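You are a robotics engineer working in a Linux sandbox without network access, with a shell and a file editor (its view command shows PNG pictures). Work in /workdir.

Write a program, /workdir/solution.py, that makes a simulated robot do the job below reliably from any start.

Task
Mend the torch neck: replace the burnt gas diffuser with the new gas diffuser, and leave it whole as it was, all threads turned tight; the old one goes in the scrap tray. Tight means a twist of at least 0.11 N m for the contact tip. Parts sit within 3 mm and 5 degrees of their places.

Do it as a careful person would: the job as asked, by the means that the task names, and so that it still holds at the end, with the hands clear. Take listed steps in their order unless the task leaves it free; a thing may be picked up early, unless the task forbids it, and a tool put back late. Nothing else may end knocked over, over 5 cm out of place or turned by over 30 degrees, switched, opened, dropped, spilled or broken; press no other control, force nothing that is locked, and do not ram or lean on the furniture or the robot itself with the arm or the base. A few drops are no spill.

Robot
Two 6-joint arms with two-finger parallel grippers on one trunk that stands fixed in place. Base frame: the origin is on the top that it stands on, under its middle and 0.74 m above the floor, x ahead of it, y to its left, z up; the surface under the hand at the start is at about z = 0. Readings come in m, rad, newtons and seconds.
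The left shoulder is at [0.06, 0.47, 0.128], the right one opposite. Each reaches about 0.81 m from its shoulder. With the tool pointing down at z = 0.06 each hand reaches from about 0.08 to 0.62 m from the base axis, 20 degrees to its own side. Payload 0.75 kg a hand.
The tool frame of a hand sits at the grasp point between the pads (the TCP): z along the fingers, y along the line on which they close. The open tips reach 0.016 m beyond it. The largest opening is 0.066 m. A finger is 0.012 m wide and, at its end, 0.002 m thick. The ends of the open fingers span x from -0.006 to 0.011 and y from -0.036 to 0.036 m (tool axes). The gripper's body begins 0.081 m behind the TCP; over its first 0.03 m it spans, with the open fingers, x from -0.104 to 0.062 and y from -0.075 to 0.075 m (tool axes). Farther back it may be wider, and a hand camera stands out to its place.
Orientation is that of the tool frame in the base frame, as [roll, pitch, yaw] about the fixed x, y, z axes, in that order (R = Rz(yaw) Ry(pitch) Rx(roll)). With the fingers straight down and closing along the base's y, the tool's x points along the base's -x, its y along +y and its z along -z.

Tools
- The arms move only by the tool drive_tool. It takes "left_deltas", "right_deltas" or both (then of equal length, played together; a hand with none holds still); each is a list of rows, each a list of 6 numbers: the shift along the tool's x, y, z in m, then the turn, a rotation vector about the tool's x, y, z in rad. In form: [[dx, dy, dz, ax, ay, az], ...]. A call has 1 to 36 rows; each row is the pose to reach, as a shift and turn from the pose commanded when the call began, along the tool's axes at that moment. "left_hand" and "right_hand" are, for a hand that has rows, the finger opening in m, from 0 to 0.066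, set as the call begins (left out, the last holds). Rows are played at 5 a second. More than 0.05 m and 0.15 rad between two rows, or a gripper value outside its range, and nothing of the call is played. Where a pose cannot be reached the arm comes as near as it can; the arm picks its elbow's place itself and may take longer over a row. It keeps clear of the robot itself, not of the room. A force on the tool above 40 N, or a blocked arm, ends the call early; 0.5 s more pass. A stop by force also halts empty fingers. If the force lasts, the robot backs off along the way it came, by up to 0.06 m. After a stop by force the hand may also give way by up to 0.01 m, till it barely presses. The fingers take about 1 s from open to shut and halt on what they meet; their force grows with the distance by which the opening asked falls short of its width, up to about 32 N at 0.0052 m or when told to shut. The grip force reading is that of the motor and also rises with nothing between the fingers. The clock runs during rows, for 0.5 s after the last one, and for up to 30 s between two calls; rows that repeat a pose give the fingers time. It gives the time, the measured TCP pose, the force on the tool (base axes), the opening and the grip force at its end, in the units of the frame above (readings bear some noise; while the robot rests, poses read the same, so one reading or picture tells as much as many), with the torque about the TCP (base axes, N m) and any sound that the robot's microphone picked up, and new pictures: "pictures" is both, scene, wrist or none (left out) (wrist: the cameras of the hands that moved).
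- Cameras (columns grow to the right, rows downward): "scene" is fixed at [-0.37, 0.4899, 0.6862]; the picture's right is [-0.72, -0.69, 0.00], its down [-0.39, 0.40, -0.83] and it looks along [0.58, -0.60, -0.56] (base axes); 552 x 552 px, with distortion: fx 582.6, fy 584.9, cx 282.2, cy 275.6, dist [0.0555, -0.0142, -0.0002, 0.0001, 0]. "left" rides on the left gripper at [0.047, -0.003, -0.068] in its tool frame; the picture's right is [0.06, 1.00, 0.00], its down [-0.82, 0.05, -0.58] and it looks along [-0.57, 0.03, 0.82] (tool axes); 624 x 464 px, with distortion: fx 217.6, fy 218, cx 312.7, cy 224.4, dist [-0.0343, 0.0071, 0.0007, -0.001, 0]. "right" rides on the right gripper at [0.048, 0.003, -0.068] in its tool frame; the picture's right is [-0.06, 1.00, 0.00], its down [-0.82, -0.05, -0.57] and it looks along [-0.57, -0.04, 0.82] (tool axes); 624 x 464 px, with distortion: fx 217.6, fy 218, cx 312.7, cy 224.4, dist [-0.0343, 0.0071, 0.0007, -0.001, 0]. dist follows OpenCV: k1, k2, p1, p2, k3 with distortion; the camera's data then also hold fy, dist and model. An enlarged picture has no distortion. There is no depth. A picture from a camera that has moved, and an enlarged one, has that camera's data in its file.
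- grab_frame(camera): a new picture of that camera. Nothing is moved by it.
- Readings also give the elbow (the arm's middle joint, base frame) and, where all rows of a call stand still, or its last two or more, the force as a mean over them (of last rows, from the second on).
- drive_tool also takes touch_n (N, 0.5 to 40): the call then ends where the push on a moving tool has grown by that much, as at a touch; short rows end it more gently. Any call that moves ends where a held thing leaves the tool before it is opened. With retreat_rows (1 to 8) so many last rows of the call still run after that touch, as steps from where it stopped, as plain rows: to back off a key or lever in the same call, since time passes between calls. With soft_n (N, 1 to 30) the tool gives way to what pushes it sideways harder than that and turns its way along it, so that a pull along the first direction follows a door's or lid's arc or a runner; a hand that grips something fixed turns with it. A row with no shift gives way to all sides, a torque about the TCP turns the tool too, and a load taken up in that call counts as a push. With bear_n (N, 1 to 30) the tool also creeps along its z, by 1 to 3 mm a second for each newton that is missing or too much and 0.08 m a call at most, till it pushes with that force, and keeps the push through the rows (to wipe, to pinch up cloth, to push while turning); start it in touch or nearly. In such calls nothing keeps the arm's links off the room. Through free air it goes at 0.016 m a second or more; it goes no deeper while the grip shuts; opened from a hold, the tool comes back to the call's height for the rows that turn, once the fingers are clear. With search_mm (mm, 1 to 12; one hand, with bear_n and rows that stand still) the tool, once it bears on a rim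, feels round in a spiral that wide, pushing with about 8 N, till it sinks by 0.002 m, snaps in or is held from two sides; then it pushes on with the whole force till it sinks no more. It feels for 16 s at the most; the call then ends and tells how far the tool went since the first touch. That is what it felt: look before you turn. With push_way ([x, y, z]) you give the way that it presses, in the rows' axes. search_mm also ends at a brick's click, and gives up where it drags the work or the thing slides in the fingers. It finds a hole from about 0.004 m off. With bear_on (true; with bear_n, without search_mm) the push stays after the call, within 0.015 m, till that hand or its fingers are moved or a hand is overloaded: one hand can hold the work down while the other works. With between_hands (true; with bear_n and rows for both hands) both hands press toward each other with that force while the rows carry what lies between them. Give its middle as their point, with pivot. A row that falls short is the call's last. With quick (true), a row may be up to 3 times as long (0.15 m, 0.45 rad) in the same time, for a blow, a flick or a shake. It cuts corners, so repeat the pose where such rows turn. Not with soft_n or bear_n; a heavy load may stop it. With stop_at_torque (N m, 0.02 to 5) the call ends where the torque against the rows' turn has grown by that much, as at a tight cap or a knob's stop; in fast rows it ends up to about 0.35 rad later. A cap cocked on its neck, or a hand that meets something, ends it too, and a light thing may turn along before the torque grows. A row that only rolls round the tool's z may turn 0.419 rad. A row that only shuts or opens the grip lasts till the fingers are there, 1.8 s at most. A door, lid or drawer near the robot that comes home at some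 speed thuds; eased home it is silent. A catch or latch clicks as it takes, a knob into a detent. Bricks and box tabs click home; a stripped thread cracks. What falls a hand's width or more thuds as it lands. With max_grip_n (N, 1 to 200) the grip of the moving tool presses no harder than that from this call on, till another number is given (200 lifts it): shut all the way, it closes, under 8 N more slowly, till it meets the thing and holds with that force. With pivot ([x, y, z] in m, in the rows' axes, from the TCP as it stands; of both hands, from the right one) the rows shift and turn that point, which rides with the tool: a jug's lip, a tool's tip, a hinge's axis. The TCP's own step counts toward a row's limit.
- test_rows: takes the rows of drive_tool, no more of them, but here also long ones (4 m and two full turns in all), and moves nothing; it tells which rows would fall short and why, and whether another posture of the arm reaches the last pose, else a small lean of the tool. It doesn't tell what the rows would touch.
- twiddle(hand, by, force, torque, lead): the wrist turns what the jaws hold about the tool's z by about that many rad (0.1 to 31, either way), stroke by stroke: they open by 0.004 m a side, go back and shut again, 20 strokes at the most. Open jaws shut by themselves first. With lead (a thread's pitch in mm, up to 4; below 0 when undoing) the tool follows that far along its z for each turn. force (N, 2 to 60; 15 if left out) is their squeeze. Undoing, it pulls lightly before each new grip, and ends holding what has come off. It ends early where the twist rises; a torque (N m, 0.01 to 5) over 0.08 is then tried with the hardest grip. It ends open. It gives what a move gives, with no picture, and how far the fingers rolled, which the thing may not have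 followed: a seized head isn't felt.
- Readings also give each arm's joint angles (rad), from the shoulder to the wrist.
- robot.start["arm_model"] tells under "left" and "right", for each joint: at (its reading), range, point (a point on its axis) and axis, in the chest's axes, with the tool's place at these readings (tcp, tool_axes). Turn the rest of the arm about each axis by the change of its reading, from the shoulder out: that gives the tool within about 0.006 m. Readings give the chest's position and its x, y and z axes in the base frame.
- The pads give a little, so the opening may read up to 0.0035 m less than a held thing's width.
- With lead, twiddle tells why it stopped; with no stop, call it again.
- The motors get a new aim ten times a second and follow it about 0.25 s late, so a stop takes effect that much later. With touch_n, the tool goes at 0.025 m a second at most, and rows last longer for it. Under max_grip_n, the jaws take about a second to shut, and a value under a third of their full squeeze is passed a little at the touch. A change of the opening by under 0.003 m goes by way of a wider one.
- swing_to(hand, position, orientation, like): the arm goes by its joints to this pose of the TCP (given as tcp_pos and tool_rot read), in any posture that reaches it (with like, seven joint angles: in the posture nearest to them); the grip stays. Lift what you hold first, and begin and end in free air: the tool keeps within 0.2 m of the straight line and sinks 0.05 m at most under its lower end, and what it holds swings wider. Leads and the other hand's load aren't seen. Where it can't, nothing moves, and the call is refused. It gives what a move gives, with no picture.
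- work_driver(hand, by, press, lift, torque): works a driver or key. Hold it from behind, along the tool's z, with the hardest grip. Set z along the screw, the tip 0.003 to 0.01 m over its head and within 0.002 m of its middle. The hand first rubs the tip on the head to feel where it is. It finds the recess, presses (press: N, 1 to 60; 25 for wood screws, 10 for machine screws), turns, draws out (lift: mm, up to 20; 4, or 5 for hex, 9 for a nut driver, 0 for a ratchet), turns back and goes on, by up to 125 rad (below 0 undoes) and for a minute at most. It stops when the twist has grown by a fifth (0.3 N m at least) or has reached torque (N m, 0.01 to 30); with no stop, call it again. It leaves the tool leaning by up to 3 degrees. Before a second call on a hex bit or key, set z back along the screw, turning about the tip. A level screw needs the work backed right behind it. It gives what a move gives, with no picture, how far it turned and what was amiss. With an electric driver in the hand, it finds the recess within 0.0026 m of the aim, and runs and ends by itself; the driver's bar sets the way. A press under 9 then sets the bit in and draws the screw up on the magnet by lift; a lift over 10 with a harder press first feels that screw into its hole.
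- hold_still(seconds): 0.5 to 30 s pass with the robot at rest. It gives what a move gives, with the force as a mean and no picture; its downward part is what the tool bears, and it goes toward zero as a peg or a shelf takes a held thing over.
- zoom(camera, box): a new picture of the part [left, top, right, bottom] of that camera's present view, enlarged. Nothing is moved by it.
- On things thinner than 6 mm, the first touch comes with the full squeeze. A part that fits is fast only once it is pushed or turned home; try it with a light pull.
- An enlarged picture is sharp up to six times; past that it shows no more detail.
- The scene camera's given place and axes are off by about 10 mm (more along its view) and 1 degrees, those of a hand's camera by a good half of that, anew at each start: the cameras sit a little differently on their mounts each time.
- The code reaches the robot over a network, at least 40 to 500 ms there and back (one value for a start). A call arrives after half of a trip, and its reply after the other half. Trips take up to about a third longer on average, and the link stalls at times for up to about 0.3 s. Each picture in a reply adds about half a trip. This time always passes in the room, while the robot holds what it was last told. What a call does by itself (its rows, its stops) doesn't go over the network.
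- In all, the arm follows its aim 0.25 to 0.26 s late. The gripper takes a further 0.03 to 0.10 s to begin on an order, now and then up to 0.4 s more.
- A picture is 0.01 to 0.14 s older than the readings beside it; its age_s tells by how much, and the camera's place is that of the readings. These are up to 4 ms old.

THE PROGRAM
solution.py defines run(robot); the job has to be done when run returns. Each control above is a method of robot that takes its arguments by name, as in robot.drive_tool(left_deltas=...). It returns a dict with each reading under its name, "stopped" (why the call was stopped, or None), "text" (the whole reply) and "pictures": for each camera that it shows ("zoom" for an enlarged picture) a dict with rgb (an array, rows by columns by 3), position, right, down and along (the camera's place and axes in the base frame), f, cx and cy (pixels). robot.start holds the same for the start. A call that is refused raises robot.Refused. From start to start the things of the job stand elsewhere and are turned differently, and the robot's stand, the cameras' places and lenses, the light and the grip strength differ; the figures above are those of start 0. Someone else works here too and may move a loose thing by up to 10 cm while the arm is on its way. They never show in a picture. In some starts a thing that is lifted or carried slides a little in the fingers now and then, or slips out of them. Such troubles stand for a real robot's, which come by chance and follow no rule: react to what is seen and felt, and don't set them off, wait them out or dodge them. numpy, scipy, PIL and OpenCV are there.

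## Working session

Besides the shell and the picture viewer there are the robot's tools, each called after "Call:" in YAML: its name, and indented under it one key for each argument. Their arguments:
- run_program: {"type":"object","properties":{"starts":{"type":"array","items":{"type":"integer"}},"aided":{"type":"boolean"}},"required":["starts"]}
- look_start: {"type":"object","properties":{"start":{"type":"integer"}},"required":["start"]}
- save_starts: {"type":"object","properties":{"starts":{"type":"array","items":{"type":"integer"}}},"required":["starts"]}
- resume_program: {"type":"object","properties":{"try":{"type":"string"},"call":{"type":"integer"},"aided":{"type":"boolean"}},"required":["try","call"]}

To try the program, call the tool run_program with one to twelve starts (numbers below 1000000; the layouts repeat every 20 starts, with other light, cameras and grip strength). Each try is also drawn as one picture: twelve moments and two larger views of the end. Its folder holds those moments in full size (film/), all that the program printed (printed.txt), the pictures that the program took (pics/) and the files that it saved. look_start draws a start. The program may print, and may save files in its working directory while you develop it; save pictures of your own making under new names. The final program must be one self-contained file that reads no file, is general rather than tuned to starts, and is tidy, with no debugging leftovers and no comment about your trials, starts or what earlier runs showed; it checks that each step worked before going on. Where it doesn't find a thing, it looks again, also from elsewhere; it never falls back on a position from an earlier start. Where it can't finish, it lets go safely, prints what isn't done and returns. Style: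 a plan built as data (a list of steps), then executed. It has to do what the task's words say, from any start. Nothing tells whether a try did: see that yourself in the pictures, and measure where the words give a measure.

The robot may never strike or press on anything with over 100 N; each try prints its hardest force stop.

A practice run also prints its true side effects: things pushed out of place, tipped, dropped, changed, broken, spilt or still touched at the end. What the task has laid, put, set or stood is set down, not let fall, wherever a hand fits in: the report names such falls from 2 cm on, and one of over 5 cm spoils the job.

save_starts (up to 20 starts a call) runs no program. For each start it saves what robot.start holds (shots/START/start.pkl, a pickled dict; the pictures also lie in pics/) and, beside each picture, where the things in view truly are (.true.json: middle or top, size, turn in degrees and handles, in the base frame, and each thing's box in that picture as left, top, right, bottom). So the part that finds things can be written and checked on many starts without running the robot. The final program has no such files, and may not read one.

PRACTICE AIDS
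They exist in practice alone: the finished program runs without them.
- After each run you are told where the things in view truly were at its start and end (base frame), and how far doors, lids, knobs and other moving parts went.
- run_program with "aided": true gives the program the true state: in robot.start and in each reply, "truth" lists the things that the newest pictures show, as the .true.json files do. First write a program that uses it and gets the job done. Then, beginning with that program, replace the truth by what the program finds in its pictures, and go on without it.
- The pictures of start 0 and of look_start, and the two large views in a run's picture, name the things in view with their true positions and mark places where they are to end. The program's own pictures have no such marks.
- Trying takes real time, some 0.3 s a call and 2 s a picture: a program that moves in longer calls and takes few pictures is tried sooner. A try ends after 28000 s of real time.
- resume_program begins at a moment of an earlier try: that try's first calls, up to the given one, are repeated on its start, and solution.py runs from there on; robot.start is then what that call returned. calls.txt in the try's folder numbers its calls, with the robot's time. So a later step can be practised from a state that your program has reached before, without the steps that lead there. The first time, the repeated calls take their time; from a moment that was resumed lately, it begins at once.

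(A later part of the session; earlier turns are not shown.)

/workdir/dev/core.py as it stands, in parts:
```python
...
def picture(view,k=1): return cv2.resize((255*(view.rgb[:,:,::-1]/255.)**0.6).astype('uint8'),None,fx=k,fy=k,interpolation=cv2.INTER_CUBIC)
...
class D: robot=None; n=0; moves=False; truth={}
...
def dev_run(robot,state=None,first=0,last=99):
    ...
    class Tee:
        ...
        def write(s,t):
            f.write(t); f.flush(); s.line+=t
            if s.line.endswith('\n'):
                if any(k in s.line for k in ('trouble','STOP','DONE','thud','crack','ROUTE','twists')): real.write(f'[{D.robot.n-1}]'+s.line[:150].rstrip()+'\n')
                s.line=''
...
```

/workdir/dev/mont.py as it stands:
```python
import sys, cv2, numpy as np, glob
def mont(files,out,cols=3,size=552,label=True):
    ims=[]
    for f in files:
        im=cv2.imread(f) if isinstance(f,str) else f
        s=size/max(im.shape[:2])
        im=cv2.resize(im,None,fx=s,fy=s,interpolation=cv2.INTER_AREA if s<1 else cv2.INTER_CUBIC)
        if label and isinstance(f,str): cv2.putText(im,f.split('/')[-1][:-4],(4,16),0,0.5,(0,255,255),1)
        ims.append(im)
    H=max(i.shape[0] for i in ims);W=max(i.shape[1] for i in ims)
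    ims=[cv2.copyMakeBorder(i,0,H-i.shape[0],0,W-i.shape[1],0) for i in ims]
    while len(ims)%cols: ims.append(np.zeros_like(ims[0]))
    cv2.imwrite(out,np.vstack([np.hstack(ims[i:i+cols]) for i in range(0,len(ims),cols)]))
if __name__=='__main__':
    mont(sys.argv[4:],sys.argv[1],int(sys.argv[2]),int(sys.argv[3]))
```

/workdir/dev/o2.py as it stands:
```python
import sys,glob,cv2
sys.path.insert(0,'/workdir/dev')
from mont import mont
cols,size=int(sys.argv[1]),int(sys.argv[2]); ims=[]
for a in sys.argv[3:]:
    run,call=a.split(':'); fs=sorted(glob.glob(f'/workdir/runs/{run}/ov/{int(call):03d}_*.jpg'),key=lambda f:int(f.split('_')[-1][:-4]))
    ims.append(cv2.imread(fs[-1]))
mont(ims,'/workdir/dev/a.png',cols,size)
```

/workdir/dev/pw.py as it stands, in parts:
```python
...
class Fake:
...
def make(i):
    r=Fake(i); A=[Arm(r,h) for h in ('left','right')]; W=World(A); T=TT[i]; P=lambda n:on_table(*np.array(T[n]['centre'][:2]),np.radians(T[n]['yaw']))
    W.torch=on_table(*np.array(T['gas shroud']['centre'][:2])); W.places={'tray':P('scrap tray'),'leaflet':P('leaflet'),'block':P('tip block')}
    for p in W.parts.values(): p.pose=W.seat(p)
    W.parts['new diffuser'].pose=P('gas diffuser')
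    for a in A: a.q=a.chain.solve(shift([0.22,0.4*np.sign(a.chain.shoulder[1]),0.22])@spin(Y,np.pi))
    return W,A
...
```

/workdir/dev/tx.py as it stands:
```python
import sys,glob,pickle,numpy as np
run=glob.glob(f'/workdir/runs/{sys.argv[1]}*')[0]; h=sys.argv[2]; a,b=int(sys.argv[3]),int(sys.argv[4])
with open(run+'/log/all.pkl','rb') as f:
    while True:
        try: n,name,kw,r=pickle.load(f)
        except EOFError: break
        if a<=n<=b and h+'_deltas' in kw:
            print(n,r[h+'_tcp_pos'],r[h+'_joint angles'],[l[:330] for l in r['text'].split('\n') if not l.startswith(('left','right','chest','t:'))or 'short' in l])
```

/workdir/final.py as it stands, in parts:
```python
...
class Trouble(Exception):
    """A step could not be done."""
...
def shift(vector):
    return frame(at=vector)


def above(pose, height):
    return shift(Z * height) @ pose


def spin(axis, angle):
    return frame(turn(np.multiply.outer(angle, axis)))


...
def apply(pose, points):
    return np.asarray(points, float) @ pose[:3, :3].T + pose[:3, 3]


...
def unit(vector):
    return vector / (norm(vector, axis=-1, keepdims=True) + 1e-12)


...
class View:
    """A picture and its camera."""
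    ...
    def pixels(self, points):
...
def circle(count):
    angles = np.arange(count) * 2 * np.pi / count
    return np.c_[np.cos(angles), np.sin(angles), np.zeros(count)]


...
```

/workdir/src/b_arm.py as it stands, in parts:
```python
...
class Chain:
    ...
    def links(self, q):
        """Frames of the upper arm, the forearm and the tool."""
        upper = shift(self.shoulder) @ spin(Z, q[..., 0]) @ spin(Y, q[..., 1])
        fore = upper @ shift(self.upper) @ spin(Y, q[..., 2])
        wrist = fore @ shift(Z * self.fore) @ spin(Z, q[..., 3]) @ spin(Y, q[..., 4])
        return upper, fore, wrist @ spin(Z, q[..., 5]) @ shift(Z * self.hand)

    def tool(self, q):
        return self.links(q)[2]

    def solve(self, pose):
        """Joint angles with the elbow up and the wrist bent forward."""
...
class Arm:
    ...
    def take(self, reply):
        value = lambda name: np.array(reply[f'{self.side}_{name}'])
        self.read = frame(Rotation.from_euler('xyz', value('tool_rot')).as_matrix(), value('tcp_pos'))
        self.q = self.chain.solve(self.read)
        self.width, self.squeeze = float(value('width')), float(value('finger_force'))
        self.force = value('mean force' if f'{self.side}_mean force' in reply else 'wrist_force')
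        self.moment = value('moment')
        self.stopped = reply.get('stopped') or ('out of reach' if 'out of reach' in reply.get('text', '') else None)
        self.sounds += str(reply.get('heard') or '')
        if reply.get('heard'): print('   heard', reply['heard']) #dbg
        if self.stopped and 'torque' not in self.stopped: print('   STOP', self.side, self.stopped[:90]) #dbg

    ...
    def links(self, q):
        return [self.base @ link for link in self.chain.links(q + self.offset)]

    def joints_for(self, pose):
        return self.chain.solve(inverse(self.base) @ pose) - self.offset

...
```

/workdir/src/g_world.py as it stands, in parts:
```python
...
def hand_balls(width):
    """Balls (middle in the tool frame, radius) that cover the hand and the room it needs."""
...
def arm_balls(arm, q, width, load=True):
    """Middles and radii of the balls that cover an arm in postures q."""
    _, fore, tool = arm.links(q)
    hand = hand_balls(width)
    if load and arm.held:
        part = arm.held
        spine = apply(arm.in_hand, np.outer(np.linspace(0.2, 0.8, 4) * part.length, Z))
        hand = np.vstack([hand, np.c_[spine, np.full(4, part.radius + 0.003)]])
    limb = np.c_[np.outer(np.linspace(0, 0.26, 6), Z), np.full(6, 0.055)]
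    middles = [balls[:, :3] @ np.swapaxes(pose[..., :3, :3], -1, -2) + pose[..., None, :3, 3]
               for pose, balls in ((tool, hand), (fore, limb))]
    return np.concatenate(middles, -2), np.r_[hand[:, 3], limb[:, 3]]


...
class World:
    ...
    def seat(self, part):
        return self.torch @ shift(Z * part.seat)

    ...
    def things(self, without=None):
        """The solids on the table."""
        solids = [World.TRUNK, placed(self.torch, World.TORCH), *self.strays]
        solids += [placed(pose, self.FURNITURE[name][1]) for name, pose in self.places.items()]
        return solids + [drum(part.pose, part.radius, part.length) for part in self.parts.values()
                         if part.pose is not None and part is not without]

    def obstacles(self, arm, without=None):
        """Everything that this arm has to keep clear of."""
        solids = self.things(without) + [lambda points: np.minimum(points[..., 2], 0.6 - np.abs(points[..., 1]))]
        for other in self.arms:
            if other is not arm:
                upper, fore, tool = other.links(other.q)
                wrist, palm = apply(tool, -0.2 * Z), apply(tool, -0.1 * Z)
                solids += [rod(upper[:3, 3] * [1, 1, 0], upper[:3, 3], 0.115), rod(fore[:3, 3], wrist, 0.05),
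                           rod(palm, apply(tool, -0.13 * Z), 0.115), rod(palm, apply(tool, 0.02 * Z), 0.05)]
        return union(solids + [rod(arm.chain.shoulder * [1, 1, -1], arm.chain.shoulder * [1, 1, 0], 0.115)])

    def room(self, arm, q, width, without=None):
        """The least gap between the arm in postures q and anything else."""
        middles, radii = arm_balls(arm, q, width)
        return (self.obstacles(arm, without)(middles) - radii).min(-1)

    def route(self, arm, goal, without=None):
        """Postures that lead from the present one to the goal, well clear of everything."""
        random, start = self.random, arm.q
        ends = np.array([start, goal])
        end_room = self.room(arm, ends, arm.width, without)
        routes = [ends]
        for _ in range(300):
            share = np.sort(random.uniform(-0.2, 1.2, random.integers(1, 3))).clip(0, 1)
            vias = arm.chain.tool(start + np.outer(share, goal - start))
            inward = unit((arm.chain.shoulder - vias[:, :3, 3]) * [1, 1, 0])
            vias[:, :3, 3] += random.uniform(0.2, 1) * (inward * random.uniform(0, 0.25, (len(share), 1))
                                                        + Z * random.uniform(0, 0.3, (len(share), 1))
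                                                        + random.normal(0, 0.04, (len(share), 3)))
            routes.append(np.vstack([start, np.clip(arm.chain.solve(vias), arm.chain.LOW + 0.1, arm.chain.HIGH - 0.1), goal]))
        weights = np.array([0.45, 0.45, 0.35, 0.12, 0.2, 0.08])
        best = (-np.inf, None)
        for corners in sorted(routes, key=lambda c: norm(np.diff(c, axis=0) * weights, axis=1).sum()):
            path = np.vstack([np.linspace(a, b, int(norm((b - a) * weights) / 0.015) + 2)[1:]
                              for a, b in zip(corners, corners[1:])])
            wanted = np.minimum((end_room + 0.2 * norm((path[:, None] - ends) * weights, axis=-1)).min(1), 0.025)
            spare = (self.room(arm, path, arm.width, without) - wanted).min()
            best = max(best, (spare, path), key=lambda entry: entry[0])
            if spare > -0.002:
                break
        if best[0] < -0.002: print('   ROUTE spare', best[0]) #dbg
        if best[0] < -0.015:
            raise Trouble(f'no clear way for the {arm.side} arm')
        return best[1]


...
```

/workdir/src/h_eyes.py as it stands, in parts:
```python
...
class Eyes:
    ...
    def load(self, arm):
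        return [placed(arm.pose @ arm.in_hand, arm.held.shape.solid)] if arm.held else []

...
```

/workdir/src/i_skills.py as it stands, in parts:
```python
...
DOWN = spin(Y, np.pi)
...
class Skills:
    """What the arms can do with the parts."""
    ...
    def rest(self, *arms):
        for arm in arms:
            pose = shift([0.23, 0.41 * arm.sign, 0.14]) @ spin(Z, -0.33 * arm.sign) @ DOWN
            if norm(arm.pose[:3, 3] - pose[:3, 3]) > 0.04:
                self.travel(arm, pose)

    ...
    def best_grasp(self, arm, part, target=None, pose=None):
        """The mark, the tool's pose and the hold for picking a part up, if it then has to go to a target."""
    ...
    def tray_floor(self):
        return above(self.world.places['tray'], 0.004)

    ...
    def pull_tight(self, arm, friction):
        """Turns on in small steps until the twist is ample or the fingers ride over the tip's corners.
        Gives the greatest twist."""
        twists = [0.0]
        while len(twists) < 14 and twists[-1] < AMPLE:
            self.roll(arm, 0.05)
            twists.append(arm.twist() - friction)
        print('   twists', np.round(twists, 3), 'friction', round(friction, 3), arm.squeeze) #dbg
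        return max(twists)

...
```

View /workdir/runs/052_start24/film.png

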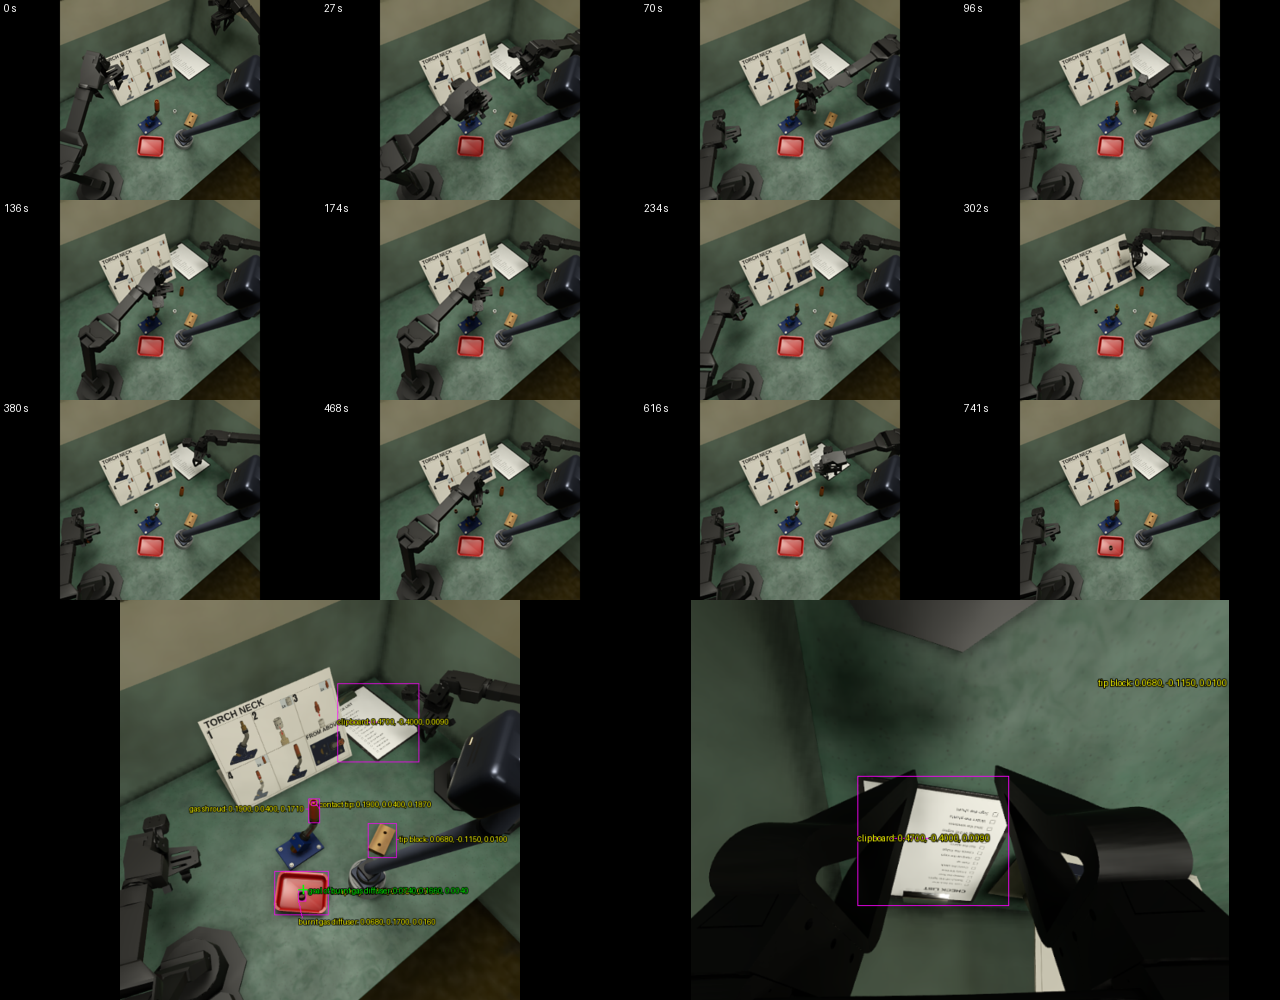

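```bash
cd /workdir/dev && python tx.py 052_start24 right 328 333 2>&1 | cut -c1-700; cat > el.py <<'E'
import sys,glob,pickle,numpy as np
for run in sorted(sum((glob.glob(f'/workdir/runs/{a}*') for a in sys.argv[1:]),[])):
    E={'left':[],'right':[]}
    with open(run+'/log/all.pkl','rb') as f:
        while True:
            try: n,name,kw,r=pickle.load(f)
            except EOFError: break
            for h in E:
                if h+'_elbow' in r: E[h].append([*r[h+'_elbow'],n])
    l,r=np.array(E['left']),np.array(E['right'])
    print(run[-11:],'left max y',l[l[:,1].argmax()],'right min y',r[r[:,1].argmin()],'min x',l[:,0].min(),r[:,0].min())
E
python el.py 052
```

```text
330 [0.2249, -0.4186, 0.1356] [0.321, -0.621, 0.0, 2.433, -0.017, 1.293, -0.026] []
331 [0.2601, -0.3856, 0.135] [0.581, -0.503, 0.0, 2.377, -0.215, 1.175, 0.393] ['the right upper arm leant on something, up to 42 N', 'hardest press of base, trunk or arm so far: 40 N', 'stops so far: 1', 'stopped in row 12 (right hand): the arm was blocked (upper arm on something outside); the commanded pose is now the measured one']
332 [0.2268, -0.4192, 0.1314] [0.312, -0.599, 0.0, 2.433, -0.016, 1.285, -0.038] ['hardest press of base, trunk or arm so far: 40 N', 'stops so far: 1']
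333 [0.2266, -0.4193, 0.1312] [0.312, -0.599, 0.0, 2.435, -0.016, 1.285, -0.038] ['hardest press of base, trunk or arm so far: 40 N', 'stops so far: 1']
052_start22 left max y [-6.410e-02  5.181e-01  4.041e-01  6.600e+01] right min y [-5.390e-02 -5.162e-01  4.081e-01  1.310e+02] min x -0.0651 -0.0562
052_start24 left max y [7.000e-03 5.111e-01 4.260e-01 1.800e+01] right min y [-1.700e-02 -5.209e-01  4.201e-01  3.310e+02] min x -0.046 -0.0599
052_start25 left max y [-6.510e-02  5.163e-01  4.041e-01  3.210e+02] right min y [ 2.09e-02 -5.20e-01  4.27e-01  5.40e+01] min x -0.0651 -0.057
052_start28 left max y [-7.10e-03  5.21e-01  4.22e-01  1.90e+02] right min y [ 9.900e-03 -5.088e-01  4.271e-01  2.000e+01] min x -0.058 -0.0409
052_start29 left max y [-5.38e-02  5.11e-01  4.09e-01  2.69e+02] right min y [ 5.000e-03 -5.151e-01  4.249e-01  2.000e+01] min x -0.0561 -0.0491
052_start30 left max y [-3.900e-03  5.221e-01  4.219e-01  1.900e+01] right min y [-4.700e-02 -5.121e-01  4.121e-01  1.330e+02] min x -0.057 -0.0502
052_start31 left max y [-4.790e-02  5.131e-01  4.110e-01  4.780e+02] right min y [ 1.00e-02 -5.10e-01  4.27e-01  2.40e+01] min x -0.0491 -0.0488
052_start32 left max y [-1.400e-02  5.161e-01  4.210e-01  1.600e+02] right min y [ 9.800e-03 -5.090e-01  4.269e-01  2.200e+01] min x -0.057 -0.0401
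052_start33 left max y [4.710e-02 5.569e-01 4.209e-01 1.320e+02] right min y [ 1.290e-02 -5.071e-01  4.281e-01  2.400e+01] min x -0.0411 -0.044
052_start34 left max y [4.700e-02 5.170e-01 4.301e-01 4.540e+02] right min y [-3.910e-02 -5.081e-01  4.151e-01  6.400e+01] min x -0.053 -0.04
052_start35 left max y [-9.900e-03  5.240e-01  4.209e-01  1.850e+02] right min y [-4.490e-02 -5.141e-01  4.119e-01  1.440e+02] min x -0.065 -0.049
052_start36 left max y [-6.200e-02  5.248e-01  4.031e-01  1.880e+02] right min y [-2.50e-02 -5.19e-01  4.18e-01  4.25e+02] min x -0.071 -0.053
```

```bash
cd /workdir && ls runs/052_start24/film/; python dev/o2.py 3 520 052_start35:393 052_start35:395 052_start35:399
```

```text
00_0s.png
01_27s.png
02_70s.png
03_96s.png
04_136s.png
05_174s.png
06_234s.png
07_302s.png
08_380s.png
09_468s.png
10_616s.png
11_741s.png
```

View /workdir/dev/a.png

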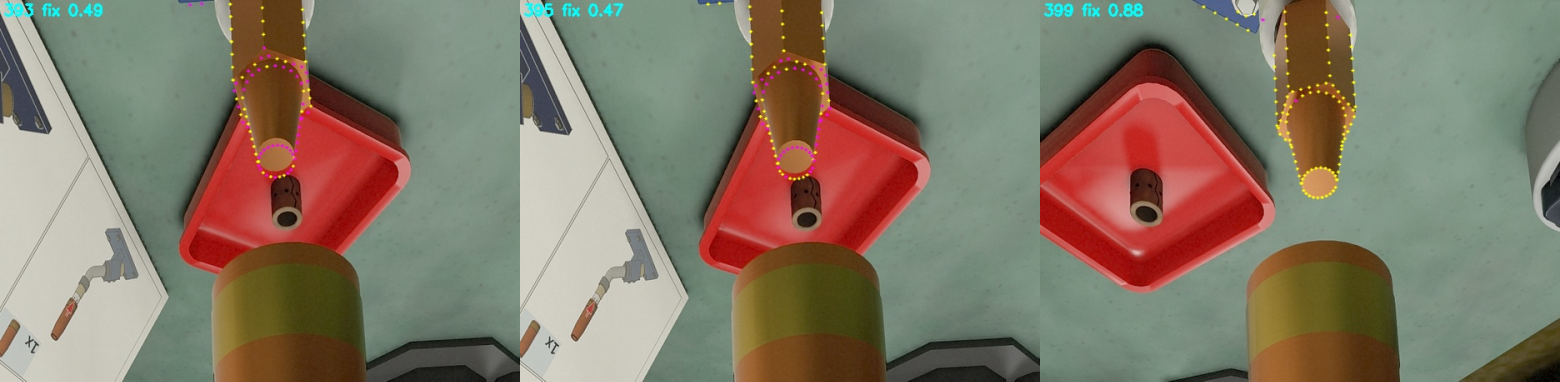

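```bash
cd /workdir/dev && cat > ln.py <<'E'
import sys,glob,pickle,re,collections
seen=collections.Counter()
for run in sorted(sum((glob.glob(f'/workdir/runs/{a}*') for a in sys.argv[1:]),[])):
    try: f=open(run+'/log/all.pkl','rb')
    except Exception: continue
    while True:
        try: n,name,kw,r=pickle.load(f)
        except EOFError: break
        for l in r.get('text','').split('\n'):
            if l.startswith(('left_','right_','chest','t:')): continue
            key=re.sub(r'-?\d+\.?\d*','#',l)[:110]; seen[key]+=1
            if any(k in l for k in ('leant','struck','hit ','bump','brush','rammed','touch')): print(run[-11:],n,l[:140],r.get('left_joint angles'),r.get('right_joint angles'))
for k,v in seen.most_common(60): print(v,k)
E
python ln.py 04 05 | cut -c1-260
```

```text
044_start17 21 the right upper arm leant on something, up to 14 N [0.332, -0.55, 0.0, 2.375, -0.012, 1.339, -0.021] [0.34, -0.571, 0.0, 2.377, -0.009, 1.333, 0.01]
052_start24 331 the right upper arm leant on something, up to 42 N [0.335, -0.525, 0.0, 2.32, 0.005, 1.386, -0.012] [0.581, -0.503, 0.0, 2.377, -0.215, 1.175, 0.393]
6285 right joints allow a turn about the tool's z of: [#, #]
5964 left joints allow a turn about the tool's z of: [#, #]
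2606 # times; it has an f, cx and cy of its own
616 taken
271 stops so far: #, the hardest at # N
63 hardest press of base, trunk or arm so far: # N
63 stops so far: #
47 stopped in row # (right hand): the torque grew by the amount asked; the commanded pose is now the measured one
42 heard: pop
37 heard: snap
12 stopped in row # (right hand): the force on the tool passed its limit at # N (the readings are from after the 
11 stopped in row # (left hand): the torque grew by the amount asked; the commanded pose is now the measured one
2 left hand out of reach, approached as far as the arm can: row # (row #: the arm is stretched; short by # m and
2 left hand out of reach, approached as far as the arm can: row # (row #: joint # at its end (# is at the should
2 the right upper arm leant on something, up to # N
1 stopped in row # (right hand): the held thing left the tool; the commanded pose is now the measured one
1 left hand out of reach, approached as far as the arm can: row # (row #: the arm would meet the robot's body; s
1 stopped in row # (right hand): the arm was blocked (upper arm on something outside); the commanded pose is now
```

View /workdir/runs/052_start24/film/11_741s.png

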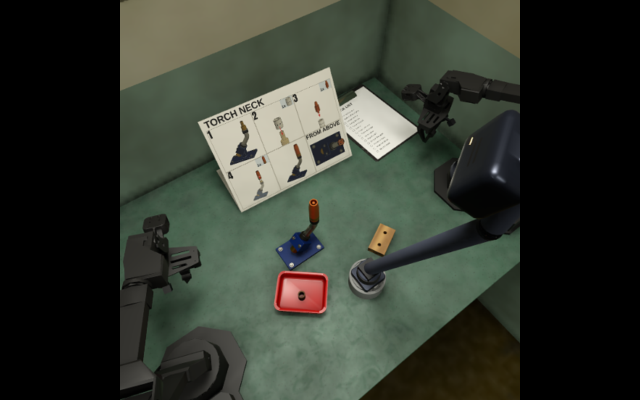

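```bash
cd /workdir/dev && cat > wall.py <<'E'
from core import *
ims=[]
for run in ('052_start24','044_start17','052_start25'):
    e=pickle.load(open(f'/workdir/runs/{run}/log/all.pkl','rb'))[3]
    p=e['pictures']['scene']; p['rgb']=cv2.imdecode(p['rgb'],1)[:,:,::-1].copy(); v=View(p); im=picture(v,2)
    for y,c in ((-.55,(0,0,255)),(-.6,(0,255,255)),(-.65,(255,0,0)),(-.7,(255,255,255))):
        for x in np.arange(-.1,.8,.025):
            u=v.pixels(np.array([x,y,0.]))*2; cv2.circle(im,(int(u[0]),int(u[1])),2,c,-1)
    for x,c in ((.5,(0,0,255)),(.55,(0,255,255)),(.6,(255,0,0)),(.65,(255,255,255))):
        for y in np.arange(-.5,.5,.025):
            u=v.pixels(np.array([x,y,0.]))*2; cv2.circle(im,(int(u[0]),int(u[1])),2,c,-1)
    ims.append(im[100:700,400:1104])
mont(ims,'/workdir/dev/a.png',3,620)
E
python wall.py; cat plan20.py | head -40
```

```text
from pw import *
for i in range(20):
    r=Fake(i); J=Skills(r); W0,A=make(i); W=J.world; W.torch,W.places=W0.torch,W0.places
    for k,p in W.parts.items(): p.pose=W0.parts[k].pose
    for a in J.arms: a.q=a.joints_for(shift([0.23,0.41*a.sign,0.14])@spin(Z,-0.33*a.sign)@DOWN)
    P=W.parts; out=f'{i:2d} T{(W.torch[:2,3]*100).round(0)} N{(P["new diffuser"].pose[:2,3]*100).round(0)} Y{(W.places["tray"][:2,3]*100).round(0)}'.ljust(42)
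    def g(a,p,t=None):
        m,tool,h=J.best_grasp(a,P[p],t); return f'{m:.2f}@{np.degrees(np.arctan2(-h[0,2],-h[2,2])):3.0f} ' if m>0 else '   -     '
    o={a:g(a,'shroud') for a in J.arms}; P['shroud'].pose=None; P['shroud'].mounted=False
    for a in J.arms: m,_,st=J.stroke_range(a,P['tip'].pose); o[a]+=f'tip {m:5.2f}/{st:.0f} '
    for a in J.arms: out+='|'+o[a]+g(a,'burnt diffuser')+g(a,'burnt diffuser',J.tray_floor())+g(a,'new diffuser',W.seat(P['new diffuser']))
    print(out)
```

View /workdir/dev/a.png

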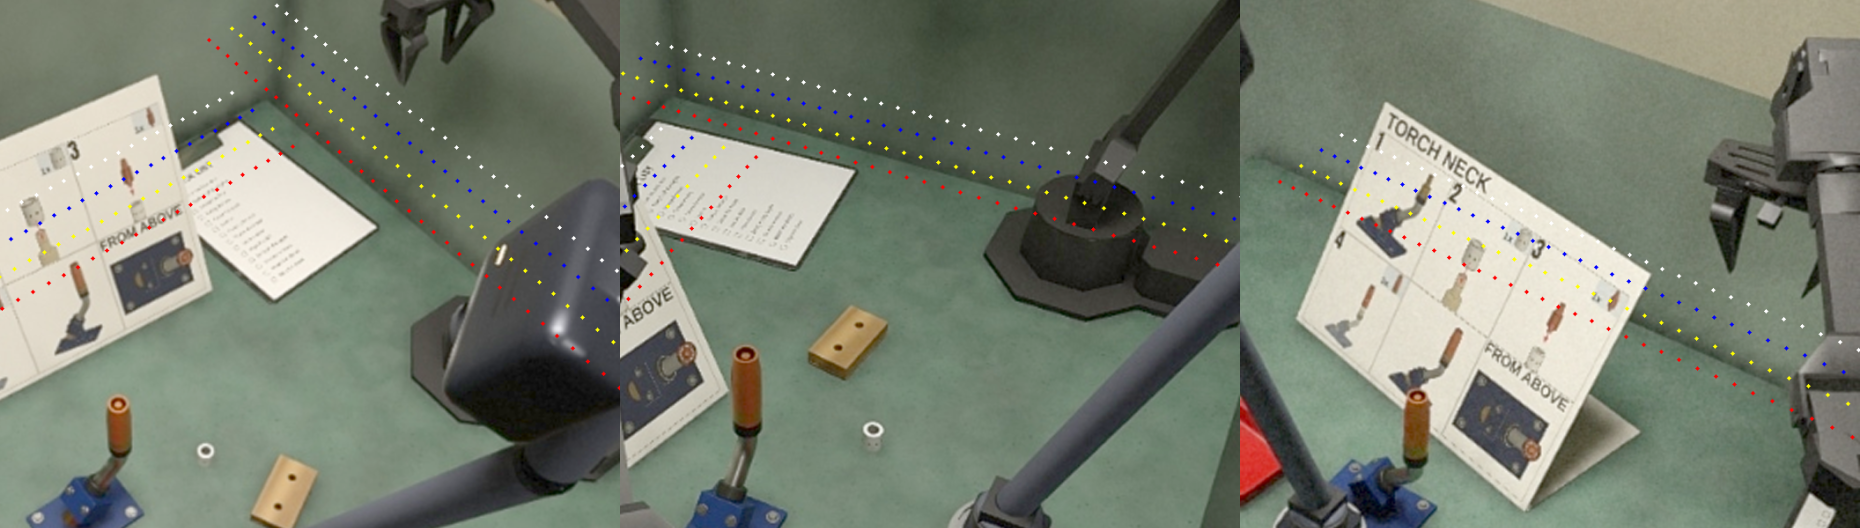

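```bash
cd /workdir && cat dev/pw.py | cut -c1-220; python dev/plan20.py > /tmp/p20_before.txt; python - <<'E'
def sub(p,a,b,n=1):
    s=open(p).read(); assert s.count(a)==1,(p,a); open(p,'w').write(s.replace(a,b))
p='src/g_world.py'
sub(p,"    _, fore, tool = arm.links(q)\n    hand = hand_balls(width)","    upper, fore, tool = arm.links(q)\n    hand = hand_balls(width)")
sub(p,'''    middles = [balls[:, :3] @ np.swapaxes(pose[..., :3, :3], -1, -2) + pose[..., None, :3, 3]
               for pose, balls in ((tool, hand), (fore, limb))]
    return np.concatenate(middles, -2), np.r_[hand[:, 3], limb[:, 3]]
''','''    crook = np.array([[0, 0, arm.chain.upper[2], 0.03]])
    middles = [balls[:, :3] @ np.swapaxes(pose[..., :3, :3], -1, -2) + pose[..., None, :3, 3]
               for pose, balls in ((tool, hand), (fore, limb), (upper, crook))]
    return np.concatenate(middles, -2), np.r_[hand[:, 3], limb[:, 3], crook[:, 3]]


def bench_solid(points):
    """The table, and the walls that may stand right beside the arms' bases and behind the work."""
    return np.min([points[..., 2], 0.575 - np.abs(points[..., 1]), 0.56 - points[..., 0]], axis=0)
''')
sub(p,"self.things(without) + [lambda points: np.minimum(points[..., 2], 0.6 - np.abs(points[..., 1]))]","self.things(without) + [bench_solid]")
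s=open(p).read()
old=s[s.index("    def route("):s.index("TILTS = ")]
new='''    def detours(self, arm, goal):
        """Random ways to the goal by one or two postures in between, most of them drawn in and lifted."""
        for _ in range(300):
            share = np.sort(self.random.uniform(-0.2, 1.2, (self.random.integers(1, 3), 1)), 0).clip(0, 1)
            vias = arm.chain.tool(arm.q + share * (goal - arm.q))
            inward = unit((arm.chain.shoulder - vias[:, :3, 3]) * [1, 1, 0])
            vias[:, :3, 3] += self.random.uniform(0.2, 1) * (inward * self.random.uniform(-0.1, 0.25, share.shape)
                                                             + Z * self.random.uniform(0, 0.3, share.shape)
                                                             + self.random.normal(0, 0.04, (len(share), 3)))
            yield arm.chain.solve(vias)

    def route(self, arm, goal, without=None):
        """Postures that lead from the present one to the goal, well clear of everything."""
        ends, weights = np.array([arm.q, goal]), np.array([0.45, 0.45, 0.35, 0.12, 0.2, 0.08])
        end_room = self.room(arm, ends, arm.width, without)

        def postures(vias):
            corners = np.vstack([arm.q, np.clip(vias, arm.chain.LOW + 0.1, arm.chain.HIGH - 0.1), goal])
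            return np.vstack([np.linspace(a, b, int(norm((b - a) * weights) / 0.015) + 2)[1:]
                              for a, b in zip(corners, corners[1:])])

        def cramp(path):
            wanted = np.minimum((end_room + 0.2 * norm((path[:, None] - ends) * weights, axis=-1)).min(1), 0.025)
            return norm(np.maximum(wanted - self.room(arm, path, arm.width, without), 0), 6)

        best = (np.inf, None)
        for path in sorted(map(postures, [np.zeros((0, 6)), *self.detours(arm, goal)]), key=len):
            best = min(best, (cramp(path), path), key=lambda entry: entry[0])
            if best[0] < 0.002:
                return path
        vias = best[1][(len(best[1]) * np.array([0.1, 0.3, 0.5, 0.7, 0.9])).astype(int)]
        least = cramp(postures(vias))
        for _ in range(800):
            other = vias + self.random.normal(0, 0.015, 6) / weights * (self.random.random((5, 1)) < 0.3)
            least, vias = min((least, vias), (cramp(postures(other)), other), key=lambda entry: entry[0])
            if least < 0.002:
                break
        print('   ROUTE cramp', best[0], least) #dbg
        if least > 0.012:
            raise Trouble(f'no clear way for the {arm.side} arm')
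        return postures(vias)


'''
open(p,'w').write(s.replace(old,new))
sub('src/i_skills.py',"shift([0.23, 0.41 * arm.sign, 0.14]) @ spin(Z, -0.33 * arm.sign) @ DOWN","shift([0.27, 0.43 * arm.sign, 0.14]) @ spin(Z, -0.19 * arm.sign) @ DOWN")
sub('dev/plan20.py',"shift([0.23,0.41*a.sign,0.14])@spin(Z,-0.33*a.sign)","shift([0.27,0.43*a.sign,0.14])@spin(Z,-0.19*a.sign)")
E
python dev/plan20.py > /tmp/p20_after.txt; cat /tmp/p20_after.txt; diff /tmp/p20_before.txt /tmp/p20_after.txt | grep '^<'
```

```text
from core import *
TT=pickle.load(open('/workdir/dev/truths.pkl','rb'))
class Fake:
    def __init__(s,i): s.start=pickle.load(open(f'/workdir/shots/{i}/start.pkl','rb'))
def make(i):
    r=Fake(i); A=[Arm(r,h) for h in ('left','right')]; W=World(A); T=TT[i]; P=lambda n:on_table(*np.array(T[n]['centre'][:2]),np.radians(T[n]['yaw']))
    W.torch=on_table(*np.array(T['gas shroud']['centre'][:2])); W.places={'tray':P('scrap tray'),'leaflet':P('leaflet'),'block':P('tip block')}
    for p in W.parts.values(): p.pose=W.seat(p)
    W.parts['new diffuser'].pose=P('gas diffuser')
    for a in A: a.q=a.chain.solve(shift([0.22,0.4*np.sign(a.chain.shoulder[1]),0.22])@spin(Y,np.pi))
    return W,A
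if __name__=='__main__':
  for i in range(20):
    W,A=make(i); t=time.time(); out=f'{i:2d} '
    for a in A:
        q=a.joints_for(shift(W.torch[:3,3]+Z*np.array([[0.194],[0.215]]))@frame(orient(azim(a.side,W.torch[:3,3])))); out+=f'| {a.side[0]} tip {a.chain.ease(q).min():.2f} '
        p=W.parts['shroud']; H=np.array([hold(p,t) for t in TILTS]); m=stances(W,a,p,p.pose,H,0.095)[1].max(1); out+=f'sh {m.max():.1f}@{np.degrees(TILTS[m.argmax()]):.0f} '
        for k in ('shroud','tip'): W.parts[k].pose=None
        b=W.parts['burnt diffuser']; H=np.array([hold(b,t) for t in TILTS]); m1=stances(W,a,b,b.pose,H,0.04)[1].max(1); m2=stances(W,a,b,W.places['tray']@shift(Z*0.004),H,0.05)[1].max(1)
        p=W.parts['new diffuser']; m3=stances(W,a,p,p.pose,H,0.04)[1].max(1)
        for nm,m in (('old',m1),('tray',np.minimum(m1,m2)),('get',m3),('new',np.minimum(m1,m3))): out+=f'{nm} {m.max():.1f}@{np.degrees(TILTS[m.argmax()]):.0f} ' if m.max()>0 else f'{nm} - '
        for k in ('shroud','tip'): W.parts[k].pose=W.seat(W.parts[k])
    print(out)
  print(time.time()-t)
  ims=[]
  for i in (0,11):
    v=View(Fake(i).start['pictures']['scene']); im=picture(v); g=np.random.default_rng(0).uniform([-.3,-.1,0],[.1,.1,.7],(400000,3)); g=g[abs(World.TRUNK(g))<0.001]
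    for u in v.pixels(g): cv2.circle(im,tuple(u.astype(int)),0,(0,255,255),-1)
    ims.append(im)
  mont(ims,'a.png',2,450)
 0 T[19. -6.] N[9. 3.] Y[14. 16.]         |0.94@ 45 tip -0.32/1 0.76@ 45 0.45@ 15 0.57@ 25 |0.87@ 45 tip  0.69/4 0.74@ 45 0.27@ 15 0.51@ 25 
 1 T[24. -6.] N[17. -8.] Y[16. 15.]       |0.95@ 45 tip -0.32/1 0.77@ 45 0.45@ 15 0.71@ 35 |0.90@ 45 tip  0.69/4 0.73@ 45 0.19@ 15 0.81@ 45 
 2 T[29. -1.] N[ 12. -22.] Y[25. 24.]     |0.92@ 45 tip -0.32/1 0.75@ 45 0.45@ 15 0.84@ 45 |0.92@ 45 tip  0.66/4 0.75@ 45    -     0.83@ 45 
 3 T[24. -6.] N[ 20. -12.] Y[23. 20.]     |0.95@ 45 tip -0.32/1 0.77@ 45 0.45@ 15 0.67@ 35 |0.90@ 45 tip  0.69/4 0.73@ 45    -     0.81@ 45 
 4 T[19.  4.] N[17. -7.] Y[ 7. 17.]       |0.88@ 45 tip  0.69/4 0.74@ 45 0.45@ 15 0.58@ 25 |0.93@ 45 tip -0.10/1 0.76@ 45 0.12@ 25 0.84@ 45 
 5 T[ 9. -6.] N[  2. -24.] Y[ 5. 17.]     |0.92@ 45 tip -0.32/1 0.75@ 45 0.45@ 15    -     |0.85@ 45 tip  0.68/4 0.71@ 45 0.07@ 45 0.79@ 45 
 6 T[19. -1.] N[ 18. -10.] Y[ 9. 21.]     |0.89@ 45 tip  0.69/4 0.75@ 45 0.45@ 15 0.71@ 35 |0.88@ 45 tip  0.69/4 0.75@ 45 0.02@-30 0.83@ 45 
 7 T[24.  4.] N[30. 11.] Y[15. 29.]       |0.90@ 45 tip  0.69/4 0.73@ 45 0.44@ 15 0.45@ 15 |0.92@ 45 tip -0.32/1 0.77@ 45 0.01@-60    -     
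 8 T[14. -1.] N[12. -6.] Y[ 8. 19.]       |0.91@ 45 tip  0.69/4 0.74@ 45 0.44@ 15 0.27@-15 |0.90@ 45 tip  0.69/4 0.74@ 45 0.12@ 25 0.81@ 45 
 9 T[34. -6.] N[ 20. -11.] Y[29. 19.]     |0.99@ 45 tip -0.32/1 0.81@ 45 0.27@ 25 0.89@ 45 |0.91@ 45 tip  0.69/4 0.74@ 45 0.03@-45 0.82@ 45 
10 T[24. -6.] N[15. -6.] Y[23. 16.]       |0.95@ 45 tip -0.32/1 0.77@ 45 0.45@ 15 0.72@ 35 |0.90@ 45 tip  0.69/4 0.73@ 45 0.12@ 25 0.71@ 35 
11 T[24. -6.] N[ 23. -12.] Y[15. 19.]     |0.95@ 45 tip -0.32/1 0.77@ 45 0.45@ 15 0.35@ 45 |0.90@ 45 tip  0.69/4 0.73@ 45 0.12@ 25 0.81@ 45 
12 T[24. -6.] N[31.  8.] Y[11. 16.]       |0.95@ 45 tip -0.32/1 0.77@ 45 0.45@ 15 0.85@ 45 |0.90@ 45 tip  0.69/4 0.73@ 45 0.12@ 25 0.68@ 45 
13 T[ 9. -1.] N[ 12. -16.] Y[ 8. 24.]     |0.91@ 45 tip  0.66/4 0.74@ 45 0.45@ 15 0.82@ 45 |0.91@ 45 tip  0.66/4 0.74@ 45    -     0.82@ 45 
14 T[24.  4.] N[15. -2.] Y[19. 29.]       |0.90@ 45 tip  0.69/4 0.73@ 45 0.44@ 15 0.58@ 25 |0.92@ 45 tip -0.32/1 0.77@ 45 0.05@ 60 0.85@ 45 
15 T[24. -6.] N[19. -9.] Y[23. 16.]       |0.95@ 45 tip -0.32/1 0.77@ 45 0.45@ 15 0.43@ 35 |0.90@ 45 tip  0.69/4 0.73@ 45 0.12@ 25 0.81@ 45 
16 T[14. -6.] N[  4. -10.] Y[ 7. 19.]     |0.91@ 45 tip -0.32/1 0.74@ 45 0.44@ 15 0.00@ 15 |0.86@ 45 tip  0.69/4 0.72@ 45 0.12@ 25 0.80@ 45 
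17 T[24.  4.] N[16. -9.] Y[11. 15.]       |0.90@ 45 tip  0.69/4 0.73@ 45 0.44@ 15 0.72@ 35 |0.92@ 45 tip -0.32/1 0.77@ 45 0.27@ 15 0.85@ 45 
18 T[14. -6.] N[  9. -12.] Y[ 4. 16.]     |0.91@ 45 tip -0.32/1 0.74@ 45 0.44@ 15 0.14@ 15 |0.86@ 45 tip  0.69/4 0.72@ 45 0.20@ 15 0.71@ 35 
19 T[34. -6.] N[21. -4.] Y[21.  8.]       |0.99@ 45 tip -0.32/1 0.81@ 45 0.28@ 25 0.77@ 45 |0.91@ 45 tip  0.69/4 0.74@ 45 0.45@ 15 0.82@ 45 
<  0 T[19. -6.] N[9. 3.] Y[14. 16.]         |0.94@ 45 tip -0.32/1 0.76@ 45 0.45@ 15 0.57@ 25 |0.91@ 45 tip  0.69/4 0.74@ 45 0.27@ 15 0.51@ 25 
<  5 T[ 9. -6.] N[  2. -24.] Y[ 5. 17.]     |0.92@ 45 tip -0.32/1 0.75@ 45 0.45@ 15    -     |0.90@ 45 tip  0.68/4 0.73@ 45 0.07@ 45 0.81@ 45 
< 16 T[14. -6.] N[  4. -10.] Y[ 7. 19.]     |0.91@ 45 tip -0.32/1 0.74@ 45 0.44@ 15 0.00@ 15 |0.90@ 45 tip  0.69/4 0.73@ 45 0.12@ 25 0.81@ 45 
< 18 T[14. -6.] N[  9. -12.] Y[ 4. 16.]     |0.91@ 45 tip -0.32/1 0.74@ 45 0.44@ 15 0.14@ 15 |0.90@ 45 tip  0.69/4 0.73@ 45 0.20@ 15 0.71@ 35 
```

```bash
cd /workdir/dev && cat > rt.py <<'E'
from pw import *
import core
for i in range(20):
    r=Fake(i); J=Skills(r); W0,A=make(i); W=J.world; W.torch,W.places=W0.torch,W0.places
    for k,p in W.parts.items(): p.pose=W0.parts[k].pose
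    P=W.parts; rest={a:a.joints_for(shift([0.27,0.43*a.sign,0.14])@spin(Z,-0.19*a.sign)@DOWN) for a in J.arms}
    for a in J.arms: a.q=rest[a]; a.width=0.04
    out=f'{i:2d}'; t=time.time()
    for a in J.arms:
        G={'rest':rest[a],'survey':a.joints_for(shift([0.08,0.14*a.sign,0.335])@DOWN)}
        P['shroud'].pose=None;P['tip'].pose=None
        for k,p,tg,pose in (('old','burnt diffuser',None,None),('new','new diffuser',W.seat(P['new diffuser']),None),('tray','burnt diffuser',None,J.tray_floor())):
            m,tool,h=J.best_grasp(a,P[p],tg,pose)
            if m>0.05: G[k]=a.joints_for(above(tool,0.045))
        worst=0
        for u in G:
            for v in G:
                if u>=v: continue
                a.q=G[u]
                try: path=W.route(a,G[v]); worst=max(worst,np.abs(apply(np.eye(4),[m[:3,:3]@(Z*.3)+m[:3,3] for m in a.links(path)[0]])[:,1]).max())
                except Trouble as e: out+=f' FAIL {a.side} {u}-{v}'
        a.q=rest[a]; out+=f' {a.side} crook {worst:.3f}'
    print(out,f'{time.time()-t:.1f}s')
E
python rt.py 2>&1 | cut -c1-120
```

```text
 0 left crook 0.515 right crook 0.520 2.8s
 1 left crook 0.516 right crook 0.514 1.9s
 2 left crook 0.520 right crook 0.519 1.5s
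 3 left crook 0.515 right crook 0.519 2.1s
 4 left crook 0.520 right crook 0.512 4.7s
 5 left crook 0.521 right crook 0.520 3.7s
   ROUTE cramp 0.0022650317289704862 0.001548351145887247
   ROUTE cramp 0.003215404457592293 0.0
 6 left crook 0.529 right crook 0.518 4.8s
 7 left crook 0.528 right crook 0.513 1.4s
   ROUTE cramp 0.023255201434305862 0.0015886134416470928
   ROUTE cramp 0.008305833505947009 0.0
   ROUTE cramp 0.0036943280306794978 0.001207551970324725
 8 left crook 0.520 right crook 0.521 7.3s
 9 left crook 0.514 right crook 0.513 1.3s
10 left crook 0.515 right crook 0.521 2.0s
   ROUTE cramp 0.02249592510987007 3.430773772497219e-05
   ROUTE cramp 0.00799803457599534 0.0
11 left crook 0.519 right crook 0.516 6.1s
12 left crook 0.518 right crook 0.512 1.6s
   ROUTE cramp 0.0052801681129778085 0.0013657411315873963
13 left crook 0.530 right crook 0.519 4.2s
14 left crook 0.526 right crook 0.512 2.1s
15 left crook 0.514 right crook 0.516 2.3s
   ROUTE cramp 0.0111845352484502 0.0006728260566981778
   ROUTE cramp 0.013310456437677297 0.0014338376653107723
   ROUTE cramp 0.008433739995131521 0.0
   ROUTE cramp 0.013436733860513441 0.0003095864191600685
   ROUTE cramp 0.003178005954456473 0.0015018844153512356
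   ROUTE cramp 0.003226379047518564 0.0003128662939521597
16 left crook 0.516 right crook 0.521 11.6s
17 left crook 0.518 right crook 0.515 2.7s
   ROUTE cramp 0.004927938369872363 0.0
   ROUTE cramp 0.0020354210466108805 1.7467399445613925e-05
   ROUTE cramp 0.005685263879679426 0.0017006909250488842
   ROUTE cramp 0.011786436963281254 0.001752412835468892
   ROUTE cramp 0.008901946410522535 0.0
18 left crook 0.517 right crook 0.519 9.6s
19 left crook 0.514 right crook 0.513 1.8s
```

```bash
cd /workdir && python - <<'E'
def sub(p,a,b,n=1):
    s=open(p).read(); assert s.count(a)==1,(p,a); open(p,'w').write(s.replace(a,b))
sub('src/b_arm.py',"        if reply.get('heard'): print(","        if 'leant' in reply.get('text', ''): print('   STOP leant', [l for l in reply['text'].split('\\n') if 'leant' in l]) #dbg\n        if reply.get('heard'): print(")
sub('src/i_skills.py',"        print('   twists', np.round(twists, 3), 'friction', round(friction, 3), arm.squeeze) #dbg","        print('   twists', round(max(twists), 2), len(twists), arm.squeeze); print('   all', np.round(twists, 3), 'friction', round(friction, 3)) #dbg")
sub('dev/core.py',"'thud','crack','ROUTE','twists'","'thud','crack','twists'")
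E
```

```text
(no output)
```

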